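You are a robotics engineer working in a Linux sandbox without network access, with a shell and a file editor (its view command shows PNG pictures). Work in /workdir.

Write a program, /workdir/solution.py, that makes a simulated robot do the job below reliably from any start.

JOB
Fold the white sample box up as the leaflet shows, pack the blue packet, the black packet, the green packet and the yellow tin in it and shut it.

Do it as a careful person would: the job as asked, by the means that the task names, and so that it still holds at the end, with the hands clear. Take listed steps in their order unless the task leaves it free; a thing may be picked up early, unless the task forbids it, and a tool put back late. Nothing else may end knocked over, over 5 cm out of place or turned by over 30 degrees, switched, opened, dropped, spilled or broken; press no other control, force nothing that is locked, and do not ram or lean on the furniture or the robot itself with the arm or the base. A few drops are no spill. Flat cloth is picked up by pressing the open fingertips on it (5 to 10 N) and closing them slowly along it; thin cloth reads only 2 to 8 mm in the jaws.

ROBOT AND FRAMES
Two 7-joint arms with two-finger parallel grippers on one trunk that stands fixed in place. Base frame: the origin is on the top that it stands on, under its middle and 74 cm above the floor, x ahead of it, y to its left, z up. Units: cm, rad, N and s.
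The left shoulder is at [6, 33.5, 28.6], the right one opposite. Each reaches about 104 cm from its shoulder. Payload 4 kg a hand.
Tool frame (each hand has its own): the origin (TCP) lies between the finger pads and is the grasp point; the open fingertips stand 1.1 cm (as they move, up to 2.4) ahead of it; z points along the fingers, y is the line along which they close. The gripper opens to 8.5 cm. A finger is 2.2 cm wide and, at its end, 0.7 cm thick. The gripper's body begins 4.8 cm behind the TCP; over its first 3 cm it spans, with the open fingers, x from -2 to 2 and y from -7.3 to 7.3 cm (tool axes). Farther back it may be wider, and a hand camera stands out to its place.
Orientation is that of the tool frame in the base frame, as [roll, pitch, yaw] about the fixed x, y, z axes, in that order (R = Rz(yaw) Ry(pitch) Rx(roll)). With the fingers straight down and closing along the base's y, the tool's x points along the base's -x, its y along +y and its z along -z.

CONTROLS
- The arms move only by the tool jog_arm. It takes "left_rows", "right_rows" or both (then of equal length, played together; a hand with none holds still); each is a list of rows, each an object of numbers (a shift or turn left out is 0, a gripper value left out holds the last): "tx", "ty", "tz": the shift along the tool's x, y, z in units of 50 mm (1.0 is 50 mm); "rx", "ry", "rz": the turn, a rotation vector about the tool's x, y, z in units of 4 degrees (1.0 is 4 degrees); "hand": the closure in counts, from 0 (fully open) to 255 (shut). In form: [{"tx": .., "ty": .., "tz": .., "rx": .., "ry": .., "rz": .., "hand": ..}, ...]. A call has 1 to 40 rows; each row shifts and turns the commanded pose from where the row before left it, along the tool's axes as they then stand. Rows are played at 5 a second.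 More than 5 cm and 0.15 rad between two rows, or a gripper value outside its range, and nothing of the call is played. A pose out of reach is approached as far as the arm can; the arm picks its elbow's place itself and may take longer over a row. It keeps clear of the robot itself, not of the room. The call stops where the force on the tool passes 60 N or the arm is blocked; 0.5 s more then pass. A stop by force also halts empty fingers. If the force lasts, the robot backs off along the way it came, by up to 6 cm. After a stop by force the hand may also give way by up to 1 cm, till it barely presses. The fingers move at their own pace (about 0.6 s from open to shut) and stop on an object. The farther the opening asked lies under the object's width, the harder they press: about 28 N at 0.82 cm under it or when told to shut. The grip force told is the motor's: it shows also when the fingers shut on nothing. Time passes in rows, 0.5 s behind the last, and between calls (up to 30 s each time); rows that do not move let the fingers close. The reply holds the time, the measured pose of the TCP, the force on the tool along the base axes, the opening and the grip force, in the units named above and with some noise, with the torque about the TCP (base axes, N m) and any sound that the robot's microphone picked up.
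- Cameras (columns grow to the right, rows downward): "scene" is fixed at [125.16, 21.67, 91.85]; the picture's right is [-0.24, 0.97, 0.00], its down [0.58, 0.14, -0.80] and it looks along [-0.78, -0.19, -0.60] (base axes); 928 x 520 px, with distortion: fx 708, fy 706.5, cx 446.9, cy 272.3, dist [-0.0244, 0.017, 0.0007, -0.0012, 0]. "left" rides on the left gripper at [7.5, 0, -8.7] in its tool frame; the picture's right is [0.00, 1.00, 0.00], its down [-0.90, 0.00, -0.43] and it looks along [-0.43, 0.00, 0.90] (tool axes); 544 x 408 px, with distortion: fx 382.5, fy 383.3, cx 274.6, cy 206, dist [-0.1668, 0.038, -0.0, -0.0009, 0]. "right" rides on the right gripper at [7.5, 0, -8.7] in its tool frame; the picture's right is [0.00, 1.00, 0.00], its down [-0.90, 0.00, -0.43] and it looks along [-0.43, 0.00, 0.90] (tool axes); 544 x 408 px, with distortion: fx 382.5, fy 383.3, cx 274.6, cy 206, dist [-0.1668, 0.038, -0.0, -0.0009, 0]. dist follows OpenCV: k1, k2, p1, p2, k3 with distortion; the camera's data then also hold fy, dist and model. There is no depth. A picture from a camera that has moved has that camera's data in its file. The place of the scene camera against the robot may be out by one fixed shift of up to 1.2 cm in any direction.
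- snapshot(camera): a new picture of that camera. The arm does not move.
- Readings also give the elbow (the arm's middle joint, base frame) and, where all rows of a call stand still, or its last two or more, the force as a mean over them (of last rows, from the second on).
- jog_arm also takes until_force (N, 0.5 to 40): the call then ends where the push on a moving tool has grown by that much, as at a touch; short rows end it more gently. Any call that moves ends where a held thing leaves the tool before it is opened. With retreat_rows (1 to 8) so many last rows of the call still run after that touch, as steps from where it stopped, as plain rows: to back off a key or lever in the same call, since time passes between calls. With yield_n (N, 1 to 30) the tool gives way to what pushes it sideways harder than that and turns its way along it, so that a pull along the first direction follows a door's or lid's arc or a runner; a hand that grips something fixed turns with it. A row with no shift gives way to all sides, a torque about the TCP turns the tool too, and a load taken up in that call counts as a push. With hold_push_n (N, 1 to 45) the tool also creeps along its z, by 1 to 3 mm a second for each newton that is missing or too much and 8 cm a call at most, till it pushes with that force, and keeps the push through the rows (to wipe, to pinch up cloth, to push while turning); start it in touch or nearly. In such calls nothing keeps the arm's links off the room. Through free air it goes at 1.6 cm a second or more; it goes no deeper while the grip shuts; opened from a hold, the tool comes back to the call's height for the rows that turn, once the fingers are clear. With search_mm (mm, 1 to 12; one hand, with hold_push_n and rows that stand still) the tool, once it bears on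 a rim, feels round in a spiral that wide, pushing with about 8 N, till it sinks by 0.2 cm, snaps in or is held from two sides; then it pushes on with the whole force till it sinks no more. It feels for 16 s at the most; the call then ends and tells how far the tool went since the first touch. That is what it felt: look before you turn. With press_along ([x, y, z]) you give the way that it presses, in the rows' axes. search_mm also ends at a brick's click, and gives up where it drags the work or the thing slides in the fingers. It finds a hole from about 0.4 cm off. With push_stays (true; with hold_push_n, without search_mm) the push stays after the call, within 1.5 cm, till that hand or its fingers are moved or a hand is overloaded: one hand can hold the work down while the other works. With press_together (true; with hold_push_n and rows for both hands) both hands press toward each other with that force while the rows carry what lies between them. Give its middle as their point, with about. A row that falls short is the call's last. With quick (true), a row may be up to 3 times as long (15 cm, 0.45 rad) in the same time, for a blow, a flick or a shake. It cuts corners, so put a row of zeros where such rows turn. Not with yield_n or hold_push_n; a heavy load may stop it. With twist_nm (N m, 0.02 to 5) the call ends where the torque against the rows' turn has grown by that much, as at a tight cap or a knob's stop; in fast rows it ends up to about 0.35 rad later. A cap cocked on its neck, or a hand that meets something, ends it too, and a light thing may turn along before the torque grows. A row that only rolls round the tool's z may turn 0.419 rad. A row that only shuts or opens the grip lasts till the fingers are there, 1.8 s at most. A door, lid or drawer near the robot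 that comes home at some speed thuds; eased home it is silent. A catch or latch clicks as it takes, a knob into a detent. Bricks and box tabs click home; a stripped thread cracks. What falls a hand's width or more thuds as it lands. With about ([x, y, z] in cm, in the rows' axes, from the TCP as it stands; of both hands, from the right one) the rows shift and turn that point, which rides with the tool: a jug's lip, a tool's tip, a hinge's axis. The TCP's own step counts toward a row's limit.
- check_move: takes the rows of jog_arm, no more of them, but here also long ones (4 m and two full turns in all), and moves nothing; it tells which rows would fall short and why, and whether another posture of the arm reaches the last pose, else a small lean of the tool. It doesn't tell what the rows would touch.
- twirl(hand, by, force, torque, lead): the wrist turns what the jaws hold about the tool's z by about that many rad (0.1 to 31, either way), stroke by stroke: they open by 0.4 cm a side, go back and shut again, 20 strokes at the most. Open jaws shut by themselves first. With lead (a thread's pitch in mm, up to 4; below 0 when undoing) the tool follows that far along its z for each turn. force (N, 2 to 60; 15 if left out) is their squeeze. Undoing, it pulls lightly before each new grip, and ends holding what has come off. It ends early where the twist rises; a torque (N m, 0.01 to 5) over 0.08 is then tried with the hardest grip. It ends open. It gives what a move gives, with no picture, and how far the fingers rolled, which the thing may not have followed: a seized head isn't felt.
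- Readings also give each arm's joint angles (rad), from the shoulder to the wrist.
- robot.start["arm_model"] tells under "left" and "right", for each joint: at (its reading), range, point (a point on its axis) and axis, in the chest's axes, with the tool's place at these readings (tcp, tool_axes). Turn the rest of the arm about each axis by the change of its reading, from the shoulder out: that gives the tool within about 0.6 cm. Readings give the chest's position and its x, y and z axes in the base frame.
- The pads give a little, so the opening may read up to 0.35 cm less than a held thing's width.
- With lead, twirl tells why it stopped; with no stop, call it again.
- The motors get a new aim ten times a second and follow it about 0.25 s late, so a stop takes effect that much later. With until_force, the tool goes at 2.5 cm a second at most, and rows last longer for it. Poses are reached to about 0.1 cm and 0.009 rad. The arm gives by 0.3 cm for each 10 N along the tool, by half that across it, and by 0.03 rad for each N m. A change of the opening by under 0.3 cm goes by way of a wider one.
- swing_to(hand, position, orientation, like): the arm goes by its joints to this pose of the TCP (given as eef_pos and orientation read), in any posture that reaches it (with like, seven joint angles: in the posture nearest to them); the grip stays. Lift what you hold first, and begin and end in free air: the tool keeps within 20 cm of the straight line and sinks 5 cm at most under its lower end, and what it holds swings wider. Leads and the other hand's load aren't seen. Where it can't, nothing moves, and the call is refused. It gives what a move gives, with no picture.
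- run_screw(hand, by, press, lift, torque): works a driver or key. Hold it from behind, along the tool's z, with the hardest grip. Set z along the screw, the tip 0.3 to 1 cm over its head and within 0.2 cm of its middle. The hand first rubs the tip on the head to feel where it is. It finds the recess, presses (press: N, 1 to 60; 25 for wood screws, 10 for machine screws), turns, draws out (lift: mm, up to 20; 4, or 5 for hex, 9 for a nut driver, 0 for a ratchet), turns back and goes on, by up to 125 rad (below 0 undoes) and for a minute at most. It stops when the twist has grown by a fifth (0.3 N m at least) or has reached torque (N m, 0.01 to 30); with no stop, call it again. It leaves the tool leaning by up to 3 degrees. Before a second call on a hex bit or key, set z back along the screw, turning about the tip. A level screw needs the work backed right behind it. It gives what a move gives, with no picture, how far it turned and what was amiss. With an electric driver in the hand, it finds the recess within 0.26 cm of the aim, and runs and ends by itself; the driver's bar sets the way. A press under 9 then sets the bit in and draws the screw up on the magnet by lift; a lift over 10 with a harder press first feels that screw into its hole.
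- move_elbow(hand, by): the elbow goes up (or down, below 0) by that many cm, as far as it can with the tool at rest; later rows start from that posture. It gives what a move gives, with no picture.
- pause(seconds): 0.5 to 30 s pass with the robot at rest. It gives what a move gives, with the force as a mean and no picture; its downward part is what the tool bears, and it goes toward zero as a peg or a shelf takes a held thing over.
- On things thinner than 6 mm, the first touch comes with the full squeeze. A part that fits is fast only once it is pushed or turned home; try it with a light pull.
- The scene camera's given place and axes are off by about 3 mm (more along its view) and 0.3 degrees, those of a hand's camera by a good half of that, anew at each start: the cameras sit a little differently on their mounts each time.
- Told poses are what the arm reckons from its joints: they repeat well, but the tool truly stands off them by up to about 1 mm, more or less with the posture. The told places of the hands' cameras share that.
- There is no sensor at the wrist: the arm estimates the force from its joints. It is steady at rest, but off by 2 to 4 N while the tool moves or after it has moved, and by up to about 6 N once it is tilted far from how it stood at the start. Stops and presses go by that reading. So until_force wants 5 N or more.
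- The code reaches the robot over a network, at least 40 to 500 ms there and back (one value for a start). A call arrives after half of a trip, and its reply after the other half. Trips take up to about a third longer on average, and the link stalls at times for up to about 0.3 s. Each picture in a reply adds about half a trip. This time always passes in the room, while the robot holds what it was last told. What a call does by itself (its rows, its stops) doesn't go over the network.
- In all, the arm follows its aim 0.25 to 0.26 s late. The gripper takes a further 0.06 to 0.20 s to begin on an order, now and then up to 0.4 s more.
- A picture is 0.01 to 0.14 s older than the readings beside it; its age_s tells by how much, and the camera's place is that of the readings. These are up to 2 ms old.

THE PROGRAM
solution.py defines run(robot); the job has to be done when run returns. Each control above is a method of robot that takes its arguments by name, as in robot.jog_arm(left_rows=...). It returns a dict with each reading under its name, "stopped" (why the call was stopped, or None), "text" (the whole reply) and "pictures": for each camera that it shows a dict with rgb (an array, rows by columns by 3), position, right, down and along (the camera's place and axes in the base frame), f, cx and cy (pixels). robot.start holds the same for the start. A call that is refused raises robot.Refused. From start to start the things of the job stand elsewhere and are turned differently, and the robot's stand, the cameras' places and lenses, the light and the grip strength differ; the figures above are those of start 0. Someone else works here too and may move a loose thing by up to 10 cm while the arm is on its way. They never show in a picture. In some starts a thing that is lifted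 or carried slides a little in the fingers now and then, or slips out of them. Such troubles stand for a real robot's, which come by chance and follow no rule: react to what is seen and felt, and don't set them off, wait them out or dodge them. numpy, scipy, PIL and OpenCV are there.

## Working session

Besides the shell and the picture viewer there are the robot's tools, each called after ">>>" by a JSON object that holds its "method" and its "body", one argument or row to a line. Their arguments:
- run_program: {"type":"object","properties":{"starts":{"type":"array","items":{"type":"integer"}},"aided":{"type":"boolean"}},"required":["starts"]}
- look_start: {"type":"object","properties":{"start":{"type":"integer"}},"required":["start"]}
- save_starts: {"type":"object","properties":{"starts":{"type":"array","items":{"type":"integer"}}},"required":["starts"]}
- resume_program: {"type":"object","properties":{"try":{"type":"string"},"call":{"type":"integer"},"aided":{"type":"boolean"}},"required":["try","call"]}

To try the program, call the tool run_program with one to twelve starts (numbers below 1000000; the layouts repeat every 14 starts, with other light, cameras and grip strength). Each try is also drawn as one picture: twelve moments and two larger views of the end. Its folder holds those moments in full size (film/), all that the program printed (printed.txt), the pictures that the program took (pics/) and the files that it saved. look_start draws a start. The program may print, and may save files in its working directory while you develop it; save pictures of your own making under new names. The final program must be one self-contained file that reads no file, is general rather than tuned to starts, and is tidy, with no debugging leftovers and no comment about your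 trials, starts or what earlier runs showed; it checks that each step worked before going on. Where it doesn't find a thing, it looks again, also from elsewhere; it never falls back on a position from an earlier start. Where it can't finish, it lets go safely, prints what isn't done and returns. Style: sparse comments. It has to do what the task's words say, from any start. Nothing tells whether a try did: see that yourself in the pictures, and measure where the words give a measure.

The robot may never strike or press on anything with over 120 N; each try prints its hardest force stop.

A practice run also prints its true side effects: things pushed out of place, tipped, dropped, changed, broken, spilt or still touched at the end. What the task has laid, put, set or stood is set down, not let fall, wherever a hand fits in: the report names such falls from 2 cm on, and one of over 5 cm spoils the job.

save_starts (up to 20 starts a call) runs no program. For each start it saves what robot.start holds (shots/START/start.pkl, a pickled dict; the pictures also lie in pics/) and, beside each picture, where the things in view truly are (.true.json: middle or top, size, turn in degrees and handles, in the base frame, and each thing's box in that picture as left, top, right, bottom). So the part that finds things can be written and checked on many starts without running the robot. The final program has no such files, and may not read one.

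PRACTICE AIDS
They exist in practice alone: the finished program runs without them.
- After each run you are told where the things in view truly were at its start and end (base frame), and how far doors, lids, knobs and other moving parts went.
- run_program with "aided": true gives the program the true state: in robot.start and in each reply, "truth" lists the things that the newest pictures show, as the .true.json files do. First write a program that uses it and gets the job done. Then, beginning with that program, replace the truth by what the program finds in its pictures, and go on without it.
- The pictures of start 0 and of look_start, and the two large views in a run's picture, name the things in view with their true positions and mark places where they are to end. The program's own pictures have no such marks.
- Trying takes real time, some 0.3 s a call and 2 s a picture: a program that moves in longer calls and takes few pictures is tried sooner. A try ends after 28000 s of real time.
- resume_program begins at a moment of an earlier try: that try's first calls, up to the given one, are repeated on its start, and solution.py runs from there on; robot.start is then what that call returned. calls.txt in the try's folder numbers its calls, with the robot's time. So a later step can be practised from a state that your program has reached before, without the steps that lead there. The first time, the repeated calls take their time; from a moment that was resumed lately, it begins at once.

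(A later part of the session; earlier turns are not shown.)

```bash
cd /workdir/src; cat a_base.py b_rig.py
```

```text
"""Fold the sample box, pack the four things in it and shut it. Units: cm, N; hinge and yaw angles in degrees."""
import itertools
from collections import Counter, namedtuple
from contextlib import suppress

import cv2
import numpy as np
from scipy import ndimage, sparse
from scipy.sparse.csgraph import dijkstra
from scipy.spatial import cKDTree
from scipy.spatial.transform import Rotation

X, Y, Z = np.eye(3)
HANDS = ('left', 'right')
OTHER = {'left': 'right', 'right': 'left'}
OPEN = 8.5


class Trouble(Exception):
    pass


def need(condition, complaint):
    if not condition:
        raise Trouble(complaint)


# ---------------------------------------------------------------- geometry

def sin(a):
    return np.sin(np.radians(a))


def cos(a):
    return np.cos(np.radians(a))


def norm(v):
    return np.linalg.norm(v, axis=-1)


def wrap(a):
    return (a + 180) % 360 - 180


def polar(a):
    return np.array([cos(a), sin(a)])


def spin(axis, angle):
    """Rotation matrices about a unit axis, for one angle or an array of them (rad)."""
    k = np.cross(np.eye(3), axis)
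    angle = np.asarray(angle, float)[..., None, None]
    return np.eye(3) + np.sin(angle) * k + (1 - np.cos(angle)) * (k @ k)


def turn_between(a, b):
    return Rotation.from_matrix(a.T @ b).as_rotvec()


def facing(z, x):
    """Tool axes with the fingers along z and the camera on the side of x."""
    z = z / norm(z)
    y = np.cross(z, x)
    y = y / norm(y)
    return np.stack([np.cross(y, z), y, z], 1)


def down(toward, lean):
    return toward * sin(lean) - Z * cos(lean)


def to_base(place, p, R=None):
    """Carry points (or a pose) from a frame on the table, place = (x, y, yaw), into the base frame."""
    place = np.asarray(place, float)
    B = spin(Z, np.radians(place[..., 2]))
    p = (B @ np.asarray(p, float)[..., None])[..., 0] + place * [1, 1, 0]
    return p if R is None else (p, B @ R)


def placed(place, poses):
    """Poses, given as (position, axes, gap[, force]) in a frame on the table, in the base frame."""
    return [(*to_base(place, *pose[:2]), pose[2], *(to_base((0, 0, place[2]), f) for f in pose[3:])) for pose in poses]


def to_local(place, p):
    place = np.asarray(place, float)
    return ((p - place * [1, 1, 0])[..., None, :] @ spin(Z, np.radians(place[..., 2])))[..., 0, :]


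# ---------------------------------------------------------------- arm model

UPPER, FORE, WRIST = 42.08, 31.43, 30.95
SIDE = {'left': 1, 'right': -1}
SHOULDER = {h: np.array([6, 33.5 * s, 28.6]) for h, s in SIDE.items()}
JOINT_SIGNS = {h: np.array([-s, 1, s, 1, s, 1, s]) for h, s in SIDE.items()}
JOINT_STIFFNESS = np.array([950] * 4 + [620] * 3) * 100
TOOL_GIVE = np.array([.017, .017, .03])
FLIP = np.diag([-1., -1, 1])
RADII = np.array([1.2, 1.2, 1.9, 1.9, 2.3, 2.3, 4.2, 2.6, 2.6, 4.5, 4.7, 4.7, 4.9, 4.5, 4.5, 4.8, 5.5, 5, 5, 5])
HAND_BALLS = 13
HAND, ARM, UPPER_ARM = slice(HAND_BALLS), slice(HAND_BALLS, None), slice(-3, None)
COLUMNS = ((0, 0, 5.5, 14), (0, 0, 2.5, 150), (6, 33.5, 5.2, 34), (6, -33.5, 5.2, 34))


def tip_ahead(gap):
    return np.sqrt(5.7 ** 2 - (gap / 2 - .55) ** 2) - 3.29


def posture(hand, p, R):
    """Joint angles with the elbow up, each counted right-handed about its link."""
    v = p - WRIST * R[..., 2] - SHOULDER[hand]
    j1 = np.arctan2(v[..., 1], v[..., 0])
    j4 = np.arccos(np.clip((norm(v) ** 2 - UPPER ** 2 - FORE ** 2) / (2 * UPPER * FORE), -1, 1))
    j2 = np.arctan2(norm(v[..., :2]), v[..., 2]) - np.arctan2(FORE * np.sin(j4), UPPER + FORE * np.cos(j4))
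    M = np.swapaxes(spin(Z, j1) @ spin(Y, j2 + j4), -1, -2) @ R @ FLIP
    return np.stack([j1, j2, 0 * j1, j4, np.arctan2(M[..., 1, 2], M[..., 0, 2]),
                     np.arccos(np.clip(M[..., 2, 2], -1, 1)), np.arctan2(M[..., 2, 1], -M[..., 2, 0])], -1)


def forward(hand, q):
    """Tool pose and the joints' (point, axis) pairs."""
    p, R, joints = SHOULDER[hand], np.eye(3), []
    for i, length in enumerate((0, 0, UPPER, 0, FORE, 0, WRIST)):
        axis = Y if i % 2 else Z
        joints.append((p, R @ axis))
        R = R @ spin(axis, q[..., i])
        p = p + length * R[..., 2]
    return p, R @ FLIP, joints


def hand_balls(gap):
    tip = tip_ahead(gap)
    fingers = [(0, s * y, z) for y, z in ((gap / 2 + .2, tip - 1.2), (gap / 2 + 1.2, tip - 5.1), (4.5, -6.7))
               for s in (-1, 1)]
    return np.array(fingers + [(0, 0, -9), (7.3, 0, -10.3), (6, 0, -14), (-.5, 0, -14), (0, 0, -19.5),
                               (0, 0, -25), (0, 0, -WRIST)])


def balls(hand, p, R, gap):
    """Centres of the balls (RADII) that stand for an arm, and its joint angles."""
    q = posture(hand, p, R)
    tool = p[..., None, :] + hand_balls(gap) @ np.swapaxes(R, -1, -2)
    lean = np.sin(q[..., 1])
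    elbow = SHOULDER[hand] + UPPER * np.stack([lean * np.cos(q[..., 0]), lean * np.sin(q[..., 0]),
                                               np.cos(q[..., 1])], -1)
    links = [tool[..., -1, :] * (1 - u) + elbow * u for u in (.25, .5, .75, 1)]
    links += [elbow * (1 - u) + SHOULDER[hand] * u for u in (.22, .44, .66)]
    return np.concatenate([tool, np.stack(links, -2)], -2), q


def joint_margin(q):
    """Roughly the travel that is left before a joint's limit or a singular posture."""
    return np.minimum.reduce([(q[..., 3] - .42) * 9, (2.5 - q[..., 3]) * 20, (2.02 - q[..., 5]) * 25,
                              (q[..., 5] - .2) * 25, (2.2 - abs(q[..., 0])) * 25, (2.2 - abs(q[..., 4])) * 25])


def apart(a, b, which_a=slice(None), which_b=slice(None)):
    a, b = a[..., which_a, :], b[..., which_b, :]
    squares = (a * a).sum(-1)[..., None] + (b * b).sum(-1)[..., None, :] - 2 * a @ np.swapaxes(b, -1, -2)
    return (np.sqrt(np.maximum(squares, 0)) - RADII[which_a, None] - RADII[which_b]).min((-1, -2))


def from_columns(points):
    return np.min([np.maximum(norm(points[..., :2] - (x, y)) - r, points[..., 2] - top)
                   for x, y, r, top in COLUMNS], 0)


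# ---------------------------------------------------------------- moving the arms

SHORT_OF = 'out of reach'


class Rig:
    """Moves the hands along ways: lists of (position, axes[, gap[, force to exert]]) in the base frame."""

    def __init__(self, robot):
        self.robot, self.room, self.heard = robot, None, ''
        self.reading = robot.start
        self.aim = {h: self.pose(h) for h in HANDS}
        self.carrying = self.barred = None

    def call(self, control, **arguments):
        try:
            reply = getattr(self.robot, control)(**arguments)
        except self.robot.Refused as refusal:
            raise Trouble(f'{control} was refused: {refusal}')
        if 'left_eef_pos' in reply:
            self.reading = reply
        self.heard += ''.join(line for line in reply['text'].split('\n') if 'heard' in line)
        return reply

    def pose(self, hand):
        return (np.array(self.reading[hand + '_eef_pos'], float),
                Rotation.from_euler('xyz', self.reading[hand + '_orientation']).as_matrix())

    def joints(self, hand):
        return JOINT_SIGNS[hand] * self.reading[hand + '_joint angles']

    def gap(self, hand):
        return float(np.clip(self.reading[hand + '_finger_gap'], 0, OPEN))

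    def body(self, hand):
        return balls(hand, *self.pose(hand), self.gap(hand))[0]

    def give(self, hand):
        """The tool's compliance matrix, cm per N."""
        p, R, joints = forward(hand, self.joints(hand))
        J = np.array([np.cross(axis, p - point) for point, axis in joints]).T
        return J / JOINT_STIFFNESS @ J.T + R * TOOL_GIVE @ R.T

    def lag(self, hand):
        return self.aim[hand][0] - self.pose(hand)[0]

    def wait(self, seconds):
        self.call('pause', seconds=seconds)

    def picture(self, camera):
        return self.call('snapshot', camera=camera)['pictures'][camera]

    def rows(self, ways, step, turn):
        rows, at = {h: [] for h in ways}, {h: self.aim[h] for h in ways}
        for k in range(max(map(len, ways.values()))):
            goals = {h: way[min(k, len(way) - 1)] for h, way in ways.items()}
            n = int(max(max(norm(g[0] - at[h][0]) / step, norm(turn_between(at[h][1], g[1])) / turn)
                        for h, g in goals.items())) + 1
            for h, goal in goals.items():
                p, R = at[h]
                shift, rotation = (goal[0] - p) / n, turn_between(R, goal[1]) / n
                for _ in range(n):
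                    values = np.r_[R.T @ shift / 5, np.degrees(rotation) / 4].tolist()
                    row = dict(zip(('tx', 'ty', 'tz', 'rx', 'ry', 'rz'), values))
                    if len(goal) > 2 and goal[2] is not None:
                        row['hand'] = float(np.clip(255 * (1 - goal[2] / OPEN), 0, 255))
                    rows[h].append(row)
                    R = R @ Rotation.from_rotvec(rotation).as_matrix()
                at[h] = goal[:2]
        return rows, at

    def play(self, ways, step=4.5, turn=.145, **options):
        """Returns why the move stopped early, or None."""
        ways = {h: [(w[0] + self.give(h) @ w[3], *w[1:3]) if len(w) > 3 else w for w in way]
                for h, way in ways.items()}
        rows, ends = self.rows(ways, step, turn)
        for i in range(0, len(next(iter(rows.values()))), 40):
            reply = self.call('jog_arm', **{h + '_rows': r[i:i + 40] for h, r in rows.items()}, **options)
            stop = reply['stopped']
            if not stop and SHORT_OF in reply['text']:
                stop = SHORT_OF
            if stop:
                self.aim.update({h: self.pose(h) for h in ways})
                return stop
        self.aim.update(ends)
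        return None

    def go(self, hand, way, step=1., turn=.12):
        """Follow a way to its end; a card that leaves the fingers only interrupts it."""
        for _ in range(20):
            stop = self.play({hand: way}, step, turn)
            if not stop or 'left the tool' not in stop:
                break
            p = self.pose(hand)[0]
            way = way[min(int(np.argmin([norm(w[0] - p) for w in way])) + 1, len(way) - 1):]
        need(not stop, f'the {hand} hand stopped: {stop}')

    def grip(self, hand, gap):
        self.go(hand, [(*self.aim[hand], gap)] * 3)
        return self.gap(hand)

    def press(self, hand, touch, force):
        """Bear down at a pose, deeper or less deep till the arm gives as it does under that force."""
        force = min(force, 3 / self.give(hand)[2, 2])  # an arm that lags by more counts as blocked
        for _ in range(3):
            self.go(hand, [(*touch[:3], -force * Z)], .4)
            miss = self.pose(hand)[0][2] - touch[0][2]
            if abs(miss) < .1 * force * self.give(hand)[2, 2]:
                return
            touch = (touch[0] + np.clip(miss, -.4, .4) * Z, *touch[1:])

    def lower(self, hand, goal):
        """Descend by feel."""
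        self.aim[hand] = self.pose(hand)
        stop = self.play({hand: [goal]}, .5, until_force=12)
        need(not stop, f'the {hand} hand met something on its way down')

    def rise(self, hand, height):
        p, R = self.pose(hand)
        if p[2] < height - .5:
            top = np.r_[p[:2], height]
            self.go(hand, [(p, R), (within_reach(hand, top, R), R)], 3)

    def disentangle(self, height, hands=HANDS):
        """Raise the hands; where one is hemmed in, the higher one steps away from what is nearest."""
        for hand in list(hands) * 4:
            try:
                self.rise(hand, height)
            except Trouble:
                mover = max(hands, key=lambda h: self.pose(h)[0][2] + 3 * (h == hand))
                p, R = self.aim[mover] = self.pose(mover)
                steps = p + [np.r_[3 * polar(a), 1] for a in range(0, 360, 30)]
                centres, free = self.leeway(mover, steps, np.array([R] * len(steps)), self.gap(mover))
                free = np.minimum(free, apart(centres, self.body(OTHER[mover])[None]))
                self.play({mover: [(steps[free.argmax()], R)]}, 1, until_force=15)

    def route(self, hand, start, goal, height, roll, straight):
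        """Up, over and down, unwinding the wrist the way that its limit allows."""
        ends = [(within_reach(hand, np.r_[p[:2], max(p[2], height)], R), R) for p, R in (start, goal[:2])]
        qa, qb = (posture(hand, *end) for end in ends)
        qa[6] += 2 * np.pi * np.round((roll - qa[6]) / (2 * np.pi))
        n = int(max(norm(ends[1][0] - ends[0][0]) / 3.6, abs(qb - qa).max() / .115)) + 2
        u = np.linspace(0, 1, n)[:, None]
        p, R, _ = forward(hand, qa + (qb - qa) * u)
        line = ends[0][0] + (ends[1][0] - ends[0][0]) * u
        p = line if straight else np.c_[p[:, :2], line[:, 2]]
        up, fall = (np.linspace(a, b, int(norm(b - a) / 4.2) + 2)
                    for a, b in ((start[0], ends[0][0]), (ends[1][0], goal[0])))
        p = np.r_[up[1:-1], p, fall[1:]]
        R = np.array([start[1]] * (len(up) - 2) + list(R) + [goal[1]] * (len(fall) - 1))
        return np.r_[within_reach(hand, p[:-1], R[:-1]), p[-1:]], R

    def leeway(self, hand, p, R, gap):
        centres, q = balls(hand, p, R, gap)
        room = self.room.clearance(centres) if self.room else 9
        return centres, np.minimum(room, joint_margin(q) + 2)

    def travel(self, goals, height=9.):
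        """Bring hands to their goals through free air. What falls short is planned anew, around that posture."""
        self.barred = {h: np.zeros((0, 7)) for h in HANDS}
        for attempt in range(5):
            for ways in self.plan(goals, height, attempt):
                self.aim.update({h: self.pose(h) for h in ways})
                stop = self.play(ways)
                if stop:
                    break
            if stop != SHORT_OF:
                break
            for hand, way in ways.items():
                if attempt and f'{hand} hand {SHORT_OF}' in self.reading['text']:
                    q = np.array([posture(hand, p, R) for p, R, _ in way])
                    reached = norm(q - posture(hand, *self.pose(hand))).argmin()
                    self.barred[hand] = np.r_[self.barred[hand], q[reached + 2:reached + 3]]
                self.straighten(hand)
        need(not stop, f'the arms stopped on their way: {stop}')
        for hand in goals:
            self.straighten(hand)

    def plan(self, goals, height, attempt):
        """The legs of a journey, on which an idle hand is moved aside if need be."""
        best, orders = None, list(leg_orders(goals))
        orders = orders[-2:] if attempt > 1 else orders
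        for detours, legs in itertools.product((0, 150), orders):
            if best and best[0] > (1.2 if detours else 2):
                break
            plan = self.plan_legs(legs, height, detours, max(attempt - 2, 0))
            if best is None or plan[0] > best[0] + .3 * (best[0] > 0):
                best = plan
        need(best[0] > -.5, 'no free way for the arms')
        return best[1]

    def routes(self, hand, start, goal, height, roll, detours, variant):
        """Direct ways, ever higher, then ways by postures ever farther off them. A load goes straight if it can."""
        levels = [height] + [z for z in (16, 24, 32, 40) if z > height]
        for level in levels[-variant:]:
            yield self.route(hand, start, goal, level, roll, hand == self.carrying)
        random = np.random.default_rng(variant)
        qa, qb = posture(hand, *start), posture(hand, *goal[:2])
        qa[6] = roll
        for scatter in np.linspace(.3, .9, detours):
            level = random.choice(levels)
            p, R, _ = forward(hand, qa + random.random() * (qb - qa) + scatter * random.normal(size=7) * [1, .5, 0, 1, 1, 1, .3])
            via = np.r_[p[:2], np.clip(p[2], max(level, 16), 50)], R
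            if R[2, 2] < -.4 and self.leeway(hand, via[0][None], R[None], OPEN)[1][0] > 2:
                there = self.route(hand, start, via, level, roll, False)
                onward = self.route(hand, via, goal, level, posture(hand, *via)[6], False)
                yield map(np.concatenate, zip(there, onward))

    def plan_legs(self, legs, height, detours, variant):
        at = {h: self.pose(h) for h in HANDS}
        roll = {h: self.joints(h)[6] for h in HANDS}
        gaps = {h: self.gap(h) for h in HANDS}
        worst, plan = 9, []
        for leg in legs:
            ways, swept = {}, {h: balls(h, *at[h], gaps[h])[0][None] for h in HANDS}
            for h, goal in leg.items():
                gap = goal[2] if len(goal) > 2 else None
                gaps[h] = gaps[h] if gap is None else gap
                options = []
                for p, R in self.routes(h, at[h], goal, height, roll[h], detours, variant):
                    centres, free = self.leeway(h, p, R, gaps[h])
                    free = min(free.min() + 3 - np.clip(min(free[0], free[-1]), 0, 3), 3)
                    if len(leg) == 1:
                        free = min(free, passing(centres, swept[OTHER[h]]))
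                    if (norm(posture(h, p, R)[:, None] - self.barred[h]) < .12).any():
                        free = min(free, -.3)
                    options.append((free, p, R, centres))
                    if free >= 2.4:
                        break
                free, p, R, swept[h] = max(options, key=lambda option: option[0])
                ways[h] = [(a, b, gap if a[2] >= min(height, p[-1, 2]) - .1 else None) for a, b in zip(p, R)]
                worst, at[h], roll[h] = min(worst, free), goal[:2], posture(h, *goal[:2])[6]
            worst = min(worst, passing(*swept.values()))
            plan.append(ways)
        return worst, plan

    def straighten(self, hand):
        """Bring an elbow that has drifted, or a shoulder that has wound up, back to where the plans expect it."""
        p, R = self.pose(hand)
        q = posture(hand, p, R)
        if norm(self.body(hand)[HAND_BALLS + 3] - self.reading[hand + '_elbow']) > 6 and abs(q[6]) < 2.9:
            self.call('move_elbow', hand=hand, by=20)
        if abs(self.joints(hand)[0] - q[0]) > 1.3 and abs(q[6]) < 3 and p[2] > 25 and hand != self.carrying:
            centres, free = self.leeway(hand, *forward(hand, np.linspace(self.joints(hand), q, 12))[:2], OPEN)
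            if min(free.min(), apart(centres, self.body(OTHER[hand])[None]).min()) > 2.5:
                with suppress(Trouble):
                    self.call('swing_to', hand=hand, position=p.tolist(), like=(JOINT_SIGNS[hand] * q).tolist(),
                              orientation=list(self.reading[hand + '_orientation']))
        self.aim[hand] = self.pose(hand)


def within_reach(hand, p, R):
    v = p - WRIST * R[..., 2] - SHOULDER[hand]
    reach = np.sqrt(np.maximum(np.where(p[..., 2] > 12, 71, 73) ** 2 - v[..., 2] ** 2, 1))
    return p - v * [1, 1, 0] * np.maximum(1 - reach / norm(v[..., :2]), 0)[..., None]


def passing(a, b):
    """How well two moving arms clear each other. A lack counts little, as the robot keeps them from touching."""
    steps = np.arange(max(len(a), len(b)))
    between = apart(*(centres[np.minimum(steps, len(centres) - 1)] for centres in (a, b)))
    between = between.min() - max(min(between[0], between[-1], 6) - 2.5, 0)
    return max(between, between / 50)


def ready(hand):
    return np.array([40., 40 * SIDE[hand], 38]), facing(-Z, X)


def leg_orders(goals):
    yield [goals]
    if len(goals) == 2:
        for h in HANDS:
            yield [{h: goals[h]}, {OTHER[h]: goals[OTHER[h]]}]
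    for h in goals:
        aside = {OTHER[h]: ready(OTHER[h])}
        rest = [{OTHER[h]: goals[OTHER[h]]}] if len(goals) == 2 else []
        yield [{**aside, h: goals[h]}] + rest
        yield [aside, {h: goals[h]}] + rest
```

```bash
cd /workdir/src; cat c_model.py d_vision.py
```

```text
# ---------------------------------------------------------------- the box and the things

# The box's frame: origin in the middle of its floor, x across, -y to the front wall, +y to the lid.
CARD = .3
SIGNS = (-1, 1)


def strip(y0, y1, half):
    return [(-half, y0), (half, y0), (half, y1), (-half, y1)]


def mirrored(outline, sx, sy=1):
    return [(sx * x, sy * y) for x, y in outline]


# name: parent, direction away from the hinge, the hinge's distance along it, outline on the flat blank
PANELS = {
    'floor': (None, Y, 0, strip(-7.66, 7.66, 8.65)),
    'front': ('floor', -Y, 7.66, strip(-7.66, -12.78, 8.79)),
    'top': ('front', -Y, 12.78, strip(-12.78, -13.43, 8.4)),
    'inner': ('top', -Y, 13.43, strip(-13.43, -18.45, 8.15)),
    'back': ('floor', Y, 7.66, strip(7.66, 12.77, 8.7)),
    'lid': ('back', Y, 12.77, strip(12.77, 27.04, 8.19)),
    'flap': ('lid', Y, 27.04, [(-7.7, 27.04), (7.7, 27.04), (6.5, 31.25), (-6.5, 31.25)]),
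    **{('side', s): ('floor', s * X, 8.65, mirrored([(8.65, -7.35), (13.74, -7.35), (13.74, 7.35), (8.65, 7.35)], s))
       for s in SIGNS},
    **{('ear', s, t): (('side', s), t * Y, 7.33,
                       mirrored([(8.95, 7.33), (13.55, 7.33), (13.55, 11.3), (12.55, 13.26), (8.95, 13.26)], s, t))
       for s in SIGNS for t in SIGNS},
    **{('wing', s): ('lid', s * X, 8.19, mirrored([(8.19, 13.4), (9.2, 13.6), (10.4, 14.8), (11.5, 16.3), (12.4, 18),
                                                    (12.4, 24.6), (8.19, 26.3)], s)) for s in SIGNS},
}
# name: length, width, height
THINGS = {'blue packet': (7, 3.6, 1.9), 'black packet': (6.6, 3, 1.7), 'green packet': (5.2, 4, 1.9),
          'yellow tin': (4.8, 4.8, 1.8)}
SLOTS = {'blue packet': (-3.2, -2.4), 'black packet': (3.4, 3.4), 'green packet': (3.1, -3.3), 'yellow tin': (-2.7, 4.3)}


def panels(angles):
    """Each panel's mid-plane outline and inner normal in the box's frame."""
    frames, out = {None: (np.eye(3), np.zeros(3))}, {}
    for name, (parent, away, distance, outline) in PANELS.items():
        R, t = frames[parent]
        hinge, Q = away * distance + CARD / 2 * Z, spin(np.cross(away, Z), np.radians(angles.get(name, 0)))
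        R, t = frames[name] = R @ Q, t + R @ (hinge - Q @ hinge)
        out[name] = np.c_[outline, np.full(len(outline), CARD / 2)] @ R.T + t, R[:, 2]
    return out


def edge_points(outline, spacing):
    return np.concatenate([np.linspace(a, b, int(norm(b - a) / spacing) + 1, endpoint=False)
                           for a, b in zip(outline, np.roll(outline, -1, 0))])


def box_points(angles, spacing=2.5):
    """Points on the edges of all panels and within the large ones."""
    shape = panels(angles)
    outlines = [mid for mid, _ in shape.values()]
    outlines += [(shape[k][0] + shape[k][0].mean(0)) / 2 for k in ('floor', 'lid')]
    points = np.concatenate([edge_points(outline, spacing) for outline in outlines])
    return points[np.unique(np.round(points / spacing * 2), axis=0, return_index=True)[1]]


def box_middle(angles):
    return np.mean([mid.mean(0) for mid, _ in panels(angles).values()], 0) * [1, 1, 0] + 2 * Y


def from_thing(name, place, points):
    """Distance across the table from a thing's outline."""
    p, half = abs(to_local(place, points)[..., :2]), np.array(THINGS[name][:2]) / 2
    if 'tin' in name:
        return norm(p) - half[0]
    return norm(np.maximum(p - half, 0)) + np.minimum((p - half).max(-1), 0)


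def footprint(name):
    a, b = np.array(THINGS[name][:2]) / 2
    if 'tin' in name:
        return np.array([a * polar(t) for t in range(0, 360, 20)])
    return np.array([(-a, -b), (a, -b), (a, b), (-a, b)])


def solid(name, place):
    outline = footprint(name)
    return to_base(place, np.concatenate([np.c_[outline, np.full(len(outline), z)] for z in (0, THINGS[name][2])]))


# ---------------------------------------------------------------- seeing

GRID_ORIGIN, GRID_SHAPE = np.array([-30., -90.]), (130, 180)
WOOD = np.array([.11, -.11])  # log(red/green), log(blue/green) of light wood against white
GROUND = np.dstack([*(np.indices(GRID_SHAPE) + GRID_ORIGIN[:, None, None]), np.zeros(GRID_SHAPE)])


def ramp(value, start, end):
    return np.clip((value - start) / (end - start), 0, 1)


def fill(mask, outline, label=1):
    cv2.fillConvexPoly(mask, np.round(np.clip(outline, -2e4, 2e4) * 16).astype(np.int32), label, cv2.LINE_8, 4)


def grow(mask, by):
    return cv2.distanceTransform((mask == 0).astype(np.uint8), cv2.DIST_L2, 5) <= by


def on_grid(outlines):
    mask = np.zeros(GRID_SHAPE, np.uint8)
    for outline in outlines:
        fill(mask, cv2.convexHull((outline[:, :2] - GRID_ORIGIN)[:, ::-1].astype(np.float32))[:, 0])
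    return mask > 0


def from_grid(grid, points):
    return ndimage.map_coordinates(grid, np.moveaxis(points[..., :2] - GRID_ORIGIN, -1, 0), order=1, mode='nearest')


class View:
    """An undistorted picture with the robot masked out and its colours measured against white."""

    def __init__(self, camera, picture, bodies, room=None):
        self.camera, self.eye = camera, np.array(picture['position'], float)
        self.axes = np.array([picture[k] for k in ('right', 'down', 'along')], float)
        rgb = cv2.GaussianBlur(np.asarray(picture['rgb'], np.float32), (0, 0), .8)
        self.shape = rgb.shape[:2]
        self.centre, self.f = np.array([picture['cx'], picture['cy']]), picture['f'] * .94
        lens = [np.array([[fx, 0, self.centre[0]], [0, fy, self.centre[1]], [0, 0, 1]])
                for fx, fy in ((picture['f'], picture.get('fy', picture['f'])), (self.f, self.f))]
        rgb = cv2.undistort(rgb, lens[0], np.array(picture.get('dist', [0] * 5), float), None, lens[1])
        self.bright, self.median, self.burnt = rgb.max(-1), np.median(rgb, -1), rgb > 250
        self.chroma = np.log((rgb[..., ::2] + 6) / (rgb[..., 1:2] + 6))
        dip = cv2.morphologyEx(self.bright, cv2.MORPH_BLACKHAT, np.ones((9, 9), np.uint8))
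        self.valid = ndimage.binary_erosion(self.bright > 0, iterations=2) & ~self.robot_mask(bodies)
        self.open = self.valid & ~room.hides(self) if room else self.valid
        self.lines = cv2.GaussianBlur(dip / (dip + self.bright + 20) * self.open, (0, 0), 1)

    def robot_mask(self, bodies):
        mask = np.zeros(self.shape, np.uint8)
        for hand, centres in bodies.items():
            count = 6 if hand == self.camera else len(RADII)
            for centre, radius in zip(centres[:count], RADII):
                depth = (centre - self.eye) @ self.axes[2]
                if depth > radius + 1:
                    cv2.circle(mask, tuple(int(c) for c in self.project(centre)),
                               int(self.f * (radius + (.35 if hand == self.camera else 1.5)) / depth), 1, -1)
        return mask > 0

    def against(self, white):
        """Colours less white. Burnt-out pixels are taken for card or wood, by their other channels or their neighbours."""
        relative, burnt = self.chroma - white, self.burnt.sum(-1)
        relative = np.where(self.burnt[..., ::2], np.maximum(relative, np.minimum(-relative[..., ::-1], .15)), relative)
        relative -= self.burnt[..., 1:2] * np.clip(relative.mean(-1, keepdims=True), 0, .1)
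        pale = norm(relative) < .25
        doubtful, known = (burnt == 2) & pale, (burnt < 2) & (self.median > 232) & pale
        if doubtful.any() and known.any():
            smooth = cv2.blur(relative * known[..., None], (9, 9)) / (cv2.blur(known * 1., (9, 9))[..., None] + 1e-6)
            nearest = ndimage.distance_transform_edt(~known, return_distances=False, return_indices=True)
            relative[doubtful] = smooth[tuple(nearest[:, doubtful])]
        return relative * (burnt < 3)[..., None]

    def balance(self, white, level):
        """warm is 0 on card and 1 on the table top; tint is the colour across that direction."""
        self.level = level
        relative = np.float32(self.against(white) / (WOOD @ WOOD))
        self.warm, self.tint = relative @ WOOD, relative @ [-WOOD[1], WOOD[0]]
        self.lit, self.tone = ramp(self.bright / level, .2, .35), np.log(self.bright / level + .12, dtype=np.float32)
        off_white = np.hypot(np.maximum(self.warm, -.5 * self.warm), .7 * self.tint)
        self.card = ((1 - 2 * ramp(off_white, .3, .7)) * self.lit * self.open).astype(np.float32)
        self.shaded_card = np.maximum(self.card, -.25 * ramp(self.bright / level, .6, .8) * (self.card < 0), dtype=np.float32)
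        woody = (self.warm > .66) & (self.warm < 2.2) & (abs(self.tint) < .6) & (self.lit > .5) & self.valid
        count, labels = cv2.connectedComponents(cv2.morphologyEx(np.uint8(woody), cv2.MORPH_OPEN, np.ones((4, 4))))
        self.table = (np.bincount(labels.ravel(), self.warm.ravel() - .77, count) > 0)[labels] & (labels > 0)

    def project(self, points):
        d = (points - self.eye) @ self.axes.T
        return self.centre + self.f * d[..., :2] / np.maximum(d[..., 2:], .5)

    def sample(self, image, points):
        uv = self.project(points).astype(np.float32)
        return cv2.remap(image.astype(np.float32), uv[..., 0], uv[..., 1], cv2.INTER_LINEAR)

    def box_mask(self, place, shape):
        """1 on the box, 2 on outer faces that stand up: the table's light tints those."""
        mask, eye = np.zeros(self.shape, np.uint8), to_local(place, self.eye)
        faces = [(mid, normal, np.sign((eye - mid[0]) @ normal)) for mid, normal in shape.values()]
        for label in (1, 2):
            for mid, normal, side in faces:
                if label == 1 + (side < 0 and normal[2] > -.5):
                    fill(mask, self.project(to_base(place, mid + normal * CARD / 2 * side)), label)
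        return mask

    def thing_mask(self, name, place):
        mask = np.zeros(self.shape, np.uint8)
        fill(mask, cv2.convexHull(self.project(solid(name, place)).astype(np.float32))[:, 0])
        return mask

    def contrast(self, name, place):
        """How much of the outline of a packet's top shows as an edge, 0 to 1."""
        half, u = np.array(THINGS[name][:2]) / 2, np.linspace(-.85, .85, 9)
        rims = [np.array([(*corner, THINGS[name][2]) for s in SIGNS for t in u for corner in ((s * a, t * b), (t * a, s * b))])
                for a, b in (half - .2, half + .2)]
        inside, outside = self.sample(self.tone, to_base(place, rims))
        return ramp(abs(outside - inside), .03, .25).mean()

    def colour(self, name):
        """How well each pixel has the colour of a thing, 0 to 1."""
        warm, tint = self.warm, self.tint
        if 'blue' in name:
            likeness = ramp(-warm, .6, 1.3) * ramp(warm / np.minimum(tint, -.01), .9, 1.5)
        elif 'green' in name:
            likeness = ramp(-tint, .6, 1.2) * ramp(-warm / np.maximum(-tint, .01), -.35, -.15) * ramp(warm - tint, 0, .3)
        elif 'yellow' in name:
            likeness = ramp(warm, 1.7, 2.3) * ramp(tint / np.maximum(warm, .01), -1.15, -.9) * ramp(-tint, .3, .6)
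        else:
            sharp = abs(cv2.Laplacian(cv2.GaussianBlur(self.tone, (0, 0), 1), cv2.CV_32F)) > .05  # shadows are soft
            dark = ramp(self.bright / self.level, .62, .42) * ramp(np.hypot(warm, tint), .9, .6) * self.valid
            return dark * (.3 + .7 * grow(sharp, .7 * self.f / self.eye[2]))
        return likeness * ramp(self.bright / self.level, .12, .22) * self.valid


def guess_white(views):
    """A camera's white and its brightness, from the pair of colours that white things and wood make."""
    usable = [v.valid & (v.bright > 90) & (v.bright < 250) for v in views]
    chroma = np.concatenate([v.chroma[mask][::5] for v, mask in zip(views, usable)])
    bright = np.concatenate([v.bright[mask][::5] for v, mask in zip(views, usable)])
    counts = ndimage.gaussian_filter(np.histogram2d(*chroma.T, 80, [(-.4, .4)] * 2, weights=bright ** 3)[0], 1.5)
    wood = np.roll(counts, np.round(-100 * WOOD).astype(int), (0, 1))
    white = np.array(np.unravel_index((np.sqrt(counts) * wood).argmax(), counts.shape)) / 100 - .395
    return white, np.percentile(bright[norm(chroma - white) < .06], 80)


def climb(score, start, steps, rounds):
    """Pattern search with halving steps."""
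    at, steps = np.array(start, float), np.array(steps, float)
    best = score(at)
    for _ in range(rounds):
        for _ in range(8):
            before = best
            for move in np.r_[np.diag(steps), -np.diag(steps)]:
                value = score(at + move) if move.any() else best
                if value > best:
                    at, best = at + move, value
            if best == before:
                break
        steps /= 2
    return at, best


def overlap(image, mask):
    return cv2.mean(image, mask)[0] * cv2.countNonZero(mask)


def search(evidence, outlines, yaws, rim):
    """Per grid cell, the best match of a shape against its rim, and the yaw of that match."""
    half = int(max(norm(o[:, :2]).max() for o in outlines) + rim) + 2
    scores = []
    for yaw in yaws:
        mask = np.zeros((8 * half + 4, 8 * half + 4), np.uint8)
        for outline in outlines:
            fill(mask, to_base((half + .375, half + .375, yaw), outline)[:, 1::-1] * 4)
        ring = grow(mask > 0, 4 * rim) & (mask == 0)
        kernel = cv2.resize((mask / mask.sum() - ring / ring.sum()), (2 * half + 1,) * 2, interpolation=cv2.INTER_AREA)
        scores.append(cv2.filter2D(evidence.astype(float), -1, 16 * kernel, borderType=cv2.BORDER_CONSTANT))
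    return np.max(scores, 0), np.array(yaws)[np.argmax(scores, 0)]


def peaks(scores, yaws, count, spacing):
    scores = scores.copy()
    for _ in range(count):
        cell = np.unravel_index(scores.argmax(), GRID_SHAPE)
        yield np.r_[GROUND[cell][:2], yaws[cell]]
        scores[norm(GROUND - GROUND[cell]) < spacing] = -9


def mosaic(views, image, height):
    seen = sum(v.sample(v.valid, GROUND + height * Z) for v in views)
    return sum(v.sample(image(v), GROUND + height * Z) for v in views) / (seen + .3)


def weight(view, place):
    """Makes pixel counts comparable between views; the hands' cameras are the better calibrated."""
    return (norm(view.eye - place * [1, 1, 0]) / view.f) ** 2 * (.15 if view.camera == 'scene' else 1)


def fit_box(views, place, angles, loose=(), step=1.):
    """Fits the box's silhouette and cut edges: its place, the angles of the hinges named in loose, and a score."""
    weights = [weight(v, place) for v in views]
    angles, expected, middle = dict(angles), angles, box_middle(angles)

    def covered(at, shape):
        masks = [v.box_mask(at, shape) for v in views]
        return sum(w * (overlap(v.card, mask & 1) + overlap(v.shaded_card, mask & 2))
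                   for v, w, mask in zip(views, weights, masks))

    def slide(at, first, rounds):
        shape = panels(angles)

        def placed(move):
            yaw = at[2] + move[2]
            return np.r_[(to_base(at, middle + [*move[:2], 0]) - to_base((0, 0, yaw), middle))[:2], yaw]
        return placed(climb(lambda move: covered(placed(move), shape), (0, 0, 0), first * np.array([1, 1, 3]), rounds)[0])

    def rate(name, angle):
        shape = panels({**angles, name: angle})
        edge = edge_points(shape[name][0], .25)
        edge = to_base(place, edge[edge[:, 2] > max(edge[:, 2].max() - 1.2, 1.5)])
        lines = sum(v.sample(v.lines, edge[None]).sum() for v in views if v.camera != 'scene' and len(edge))
        return covered(place, shape) + .5 * lines - .01 * abs(angle - expected.get(name, 0))

    for _ in range(4):
        place, before = slide(place, step, int(np.log2(step / .05)) + 1), dict(angles)
        for name in loose:
            coarse = max(range(0, 106, 3), key=lambda a: rate(name, a))
            angles[name] = max(range(coarse - 2, coarse + 3), key=lambda a: rate(name, a))
        if all(abs(angles[name] - before.get(name, 0)) < 6 for name in loose):
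            break
    place = slide(place, .2, 3) if loose else place
    return place, angles, covered(place, panels(angles))


def box_match(views, place, angles):
    """Share of the outline that the pictures confirm, and the area of card that they show."""
    shape, good, total, area = panels(angles), 0, 1e-6, 0
    for v in views:
        labels, w = v.box_mask(place, shape), weight(v, place)
        mask, px = labels > 0, v.f / norm(v.eye - place * [1, 1, 0])
        inside, outside = grow(~mask, 1.5 * px) & ~grow(~mask, .3 * px), grow(mask, 1.5 * px) & ~grow(mask, .3 * px)
        votes = np.r_[v.card[inside & (labels == 1)], -v.card[outside]]
        good, total, area = good + w * votes[votes > 0].sum(), total + w * abs(votes).sum(), area + w * (v.card[mask] > 0).sum()
    return good / total, area


def find_box(views, angles, where=True, yaws=range(0, 360, 5)):
    outlines = [mid for mid, _ in panels(angles).values()]
    scores, yaws = search(mosaic(views, lambda v: v.card, CARD), outlines, yaws, 3)
    fits = [fit_box(views, place, angles)[0] for place in peaks(np.where(where, scores, -9), yaws, 3, 5)]
    return max(fits, key=lambda place: box_match(views, place, angles)[0])


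def displaced(a, b):
    return max(norm(a[:2] - b[:2]), abs(wrap(a[2] - b[2])) / 5)


def in_view(views, name, place):
    return [v for v in views if v.sample(v.valid, solid(name, place)[None]).mean() > .85]


def thing_evidence(view, name, box):
    """Positive on the thing's colour and on glare, negative on table, box and other colours."""
    colour = view.colour(name)
    grey = ramp(np.hypot(np.maximum(view.warm, -.5 * view.warm), view.tint), .6, .35) * view.valid
    glare = grey * ~grow(view.box_mask(box[0], panels(box[1])) > 0, 2)
    plain = view.valid * ramp(view.bright / view.level, .12, .25)
    return np.maximum(colour, .4 * glare) - plain * (1 - np.maximum(colour, glare)), colour


def fit_thing(views, name, place, box, step=.8, turns=(0, 45, 90, 135)):
    """Returns the fitted place and how well shape and colour agree, 0 to 1."""
    place = np.array(place, float)
    views = in_view(views, name, place)
    if not views:
        return place, 0
    maps = [thing_evidence(v, name, box) for v in views]
    images, weights = [m[0].astype(np.float32) for m in maps], [weight(v, place) for v in views]

    def score(at):
        return sum(w * overlap(image, v.thing_mask(name, at)) + (12 * v.contrast(name, at) if 'black' in name else 0)
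                   for v, image, w in zip(views, images, weights))
    turns, scale = ((0,), np.array([1, 1, 0])) if 'tin' in name else (turns, np.array([1, 1, 15]))
    place = max((climb(score, place + [0, 0, t], step * scale, 2) for t in turns), key=lambda fit: fit[1])[0]
    place = climb(score, place, .2 * scale, 3)[0]
    marks = []
    for v, (image, colour) in zip(views, maps):
        mask, px = v.thing_mask(name, place) > 0, v.f / norm(v.eye - place * [1, 1, 0])
        ring = grow(mask, 1.2 * px) & ~grow(mask, .4 * px)
        inside, around = (cv2.mean(np.dstack([image > 0, image > .2, colour]), m.astype(np.uint8)) for m in (mask, ring))
        marks.append((inside[0] - around[1], inside[2]))
    shape, colour = np.average(marks, 0, weights)
    return place, shape * ramp(colour, 0, .25)


def find_thing(views, name, box, where):
    """The best match for a thing among the grid cells in where."""
    def image(v):
        evidence, colour = thing_evidence(v, name, box)
        return np.maximum(evidence, 0) * .5 + colour
    scores, yaws = search(mosaic(views, image, 1.2), [solid(name, np.zeros(3))[:len(footprint(name))]],
                          range(0, 180, 30), 2)
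    remote = norm(GROUND[..., :2] - box[0][:2]) / 400
    fits = [fit_thing(views, name, place, box) for place in peaks(scores - remote - 9 * ~where, yaws, 4, 5)]
    fits = [(place, quality * (from_grid(grow(where, 1) * 1., place[None])[0] > .5)) for place, quality in fits]
    return max(fits, key=lambda fit: fit[1] - norm(fit[0][:2] - box[0][:2]) / 300)


class Room:
    """What stands around the work. Space is free where a camera saw table or floor through it."""
    LEVELS = np.arange(0, 29, 2.)

    def __init__(self, views, blank, things):
        shape = panels({})
        loose = on_grid([solid(*thing) for thing in things.items()])
        cleared = grow(on_grid([to_base(blank, mid) for mid, _ in shape.values()]), 1.5) | grow(loose, 2.5)
        vivid = np.concatenate([np.arctan2(v.tint, v.warm)[v.valid & (np.hypot(v.warm, v.tint) > 2.5)] for v in views])
        hue = np.median(vivid)
        floors = [v.valid & (np.hypot(v.warm, v.tint) > 2) & (abs(np.arctan2(v.tint, v.warm) - hue) < .25) for v in views]
        bare = []
        for v, floor in zip(views, floors):
            card = v.box_mask(blank, shape) > 0
            rim = grow(card, 9) & ~grow(card, 4) & v.valid
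            if ((v.warm < .5) & ~floor & rim).sum() > .06 * rim.sum():
                card[:] = False
            seen = v.table | floor | card & (v.card > 0)
            bare.append(ndimage.binary_erosion(ndimage.binary_closing(seen, iterations=3), iterations=2))
        columns = from_columns(GROUND) < 1.5
        table = sum(v.sample(v.table, GROUND) > .5 for v in views)
        floor = sum(v.sample(floor, GROUND) > .5 for v, floor in zip(views, floors))
        wood = ndimage.binary_opening((table > 2 * floor) & ~cleared, iterations=2)
        labels = ndimage.label(ndimage.binary_closing(wood | cleared, iterations=2) & (wood | (floor == 0)))[0]
        top = wood & (labels == np.bincount(labels[cleared & (labels > 0)]).argmax())
        self.top = ndimage.binary_fill_holes(on_grid([GROUND[top | loose]]) & (floor <= table))
        self.inland = ndimage.distance_transform_edt(self.top) - ndimage.distance_transform_edt(~self.top)
        layers = []
        for z in self.LEVELS:
            hidden = sum(v.sample(image, GROUND + z * Z) > .5 for v, image in zip(views, bare)) == 0
            if z == 0:
                hidden = ndimage.binary_opening(hidden & ~cleared & ~columns & (self.inland > -3), np.ones((2, 2)))
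            else:
                hidden &= grow(layers[-1], 1.5) & ~columns & ~(cleared & (z < 9))
            layers.append(hidden)
        self.solid = np.dstack(layers)
        self.roomy = (ndimage.uniform_filter(layers[0] * 1., 13) < .45) & (self.inland > -1) & ~columns
        self.distance = ndimage.distance_transform_edt(~self.solid, sampling=(1, 1, 2))

    def free(self, points):
        """Distance to the nearest fixed thing other than the table top and the robot."""
        index = np.concatenate([points[..., :2] - GRID_ORIGIN, points[..., 2:] / 2], -1)
        distance = ndimage.map_coordinates(self.distance, np.moveaxis(index, -1, 0), order=1, mode='nearest')
        return np.hypot(distance, np.maximum(points[..., 2] - self.LEVELS[-1], 0))

    def clearance(self, centres):
        own = from_columns(centres[..., :-1, :]) - RADII[:-1]
        return np.minimum.reduce([(self.free(centres) - RADII).min(-1), own.min(-1), apart(centres, centres, HAND, UPPER_ARM)])

    def hides(self, view):
        """Pixels that show a fixed thing or the robot's stand."""
        v, u = np.mgrid[3.5:view.shape[0]:8, 3.5:view.shape[1]:8]
        rays = np.dstack([(u - view.centre[0]) / view.f, (v - view.centre[1]) / view.f, 1 + 0 * u]) @ view.axes
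        heights = np.arange(.5, min(view.eye[2], 60), 1.5)[:, None, None, None]
        points = view.eye + rays * (heights - view.eye[2]) / np.minimum(rays[..., 2:], -.05)
        hit = (np.minimum(self.free(points), from_columns(points)) < .8).any(0)
        return cv2.resize(hit.astype(np.uint8), view.shape[::-1], interpolation=cv2.INTER_NEAREST) > 0
```

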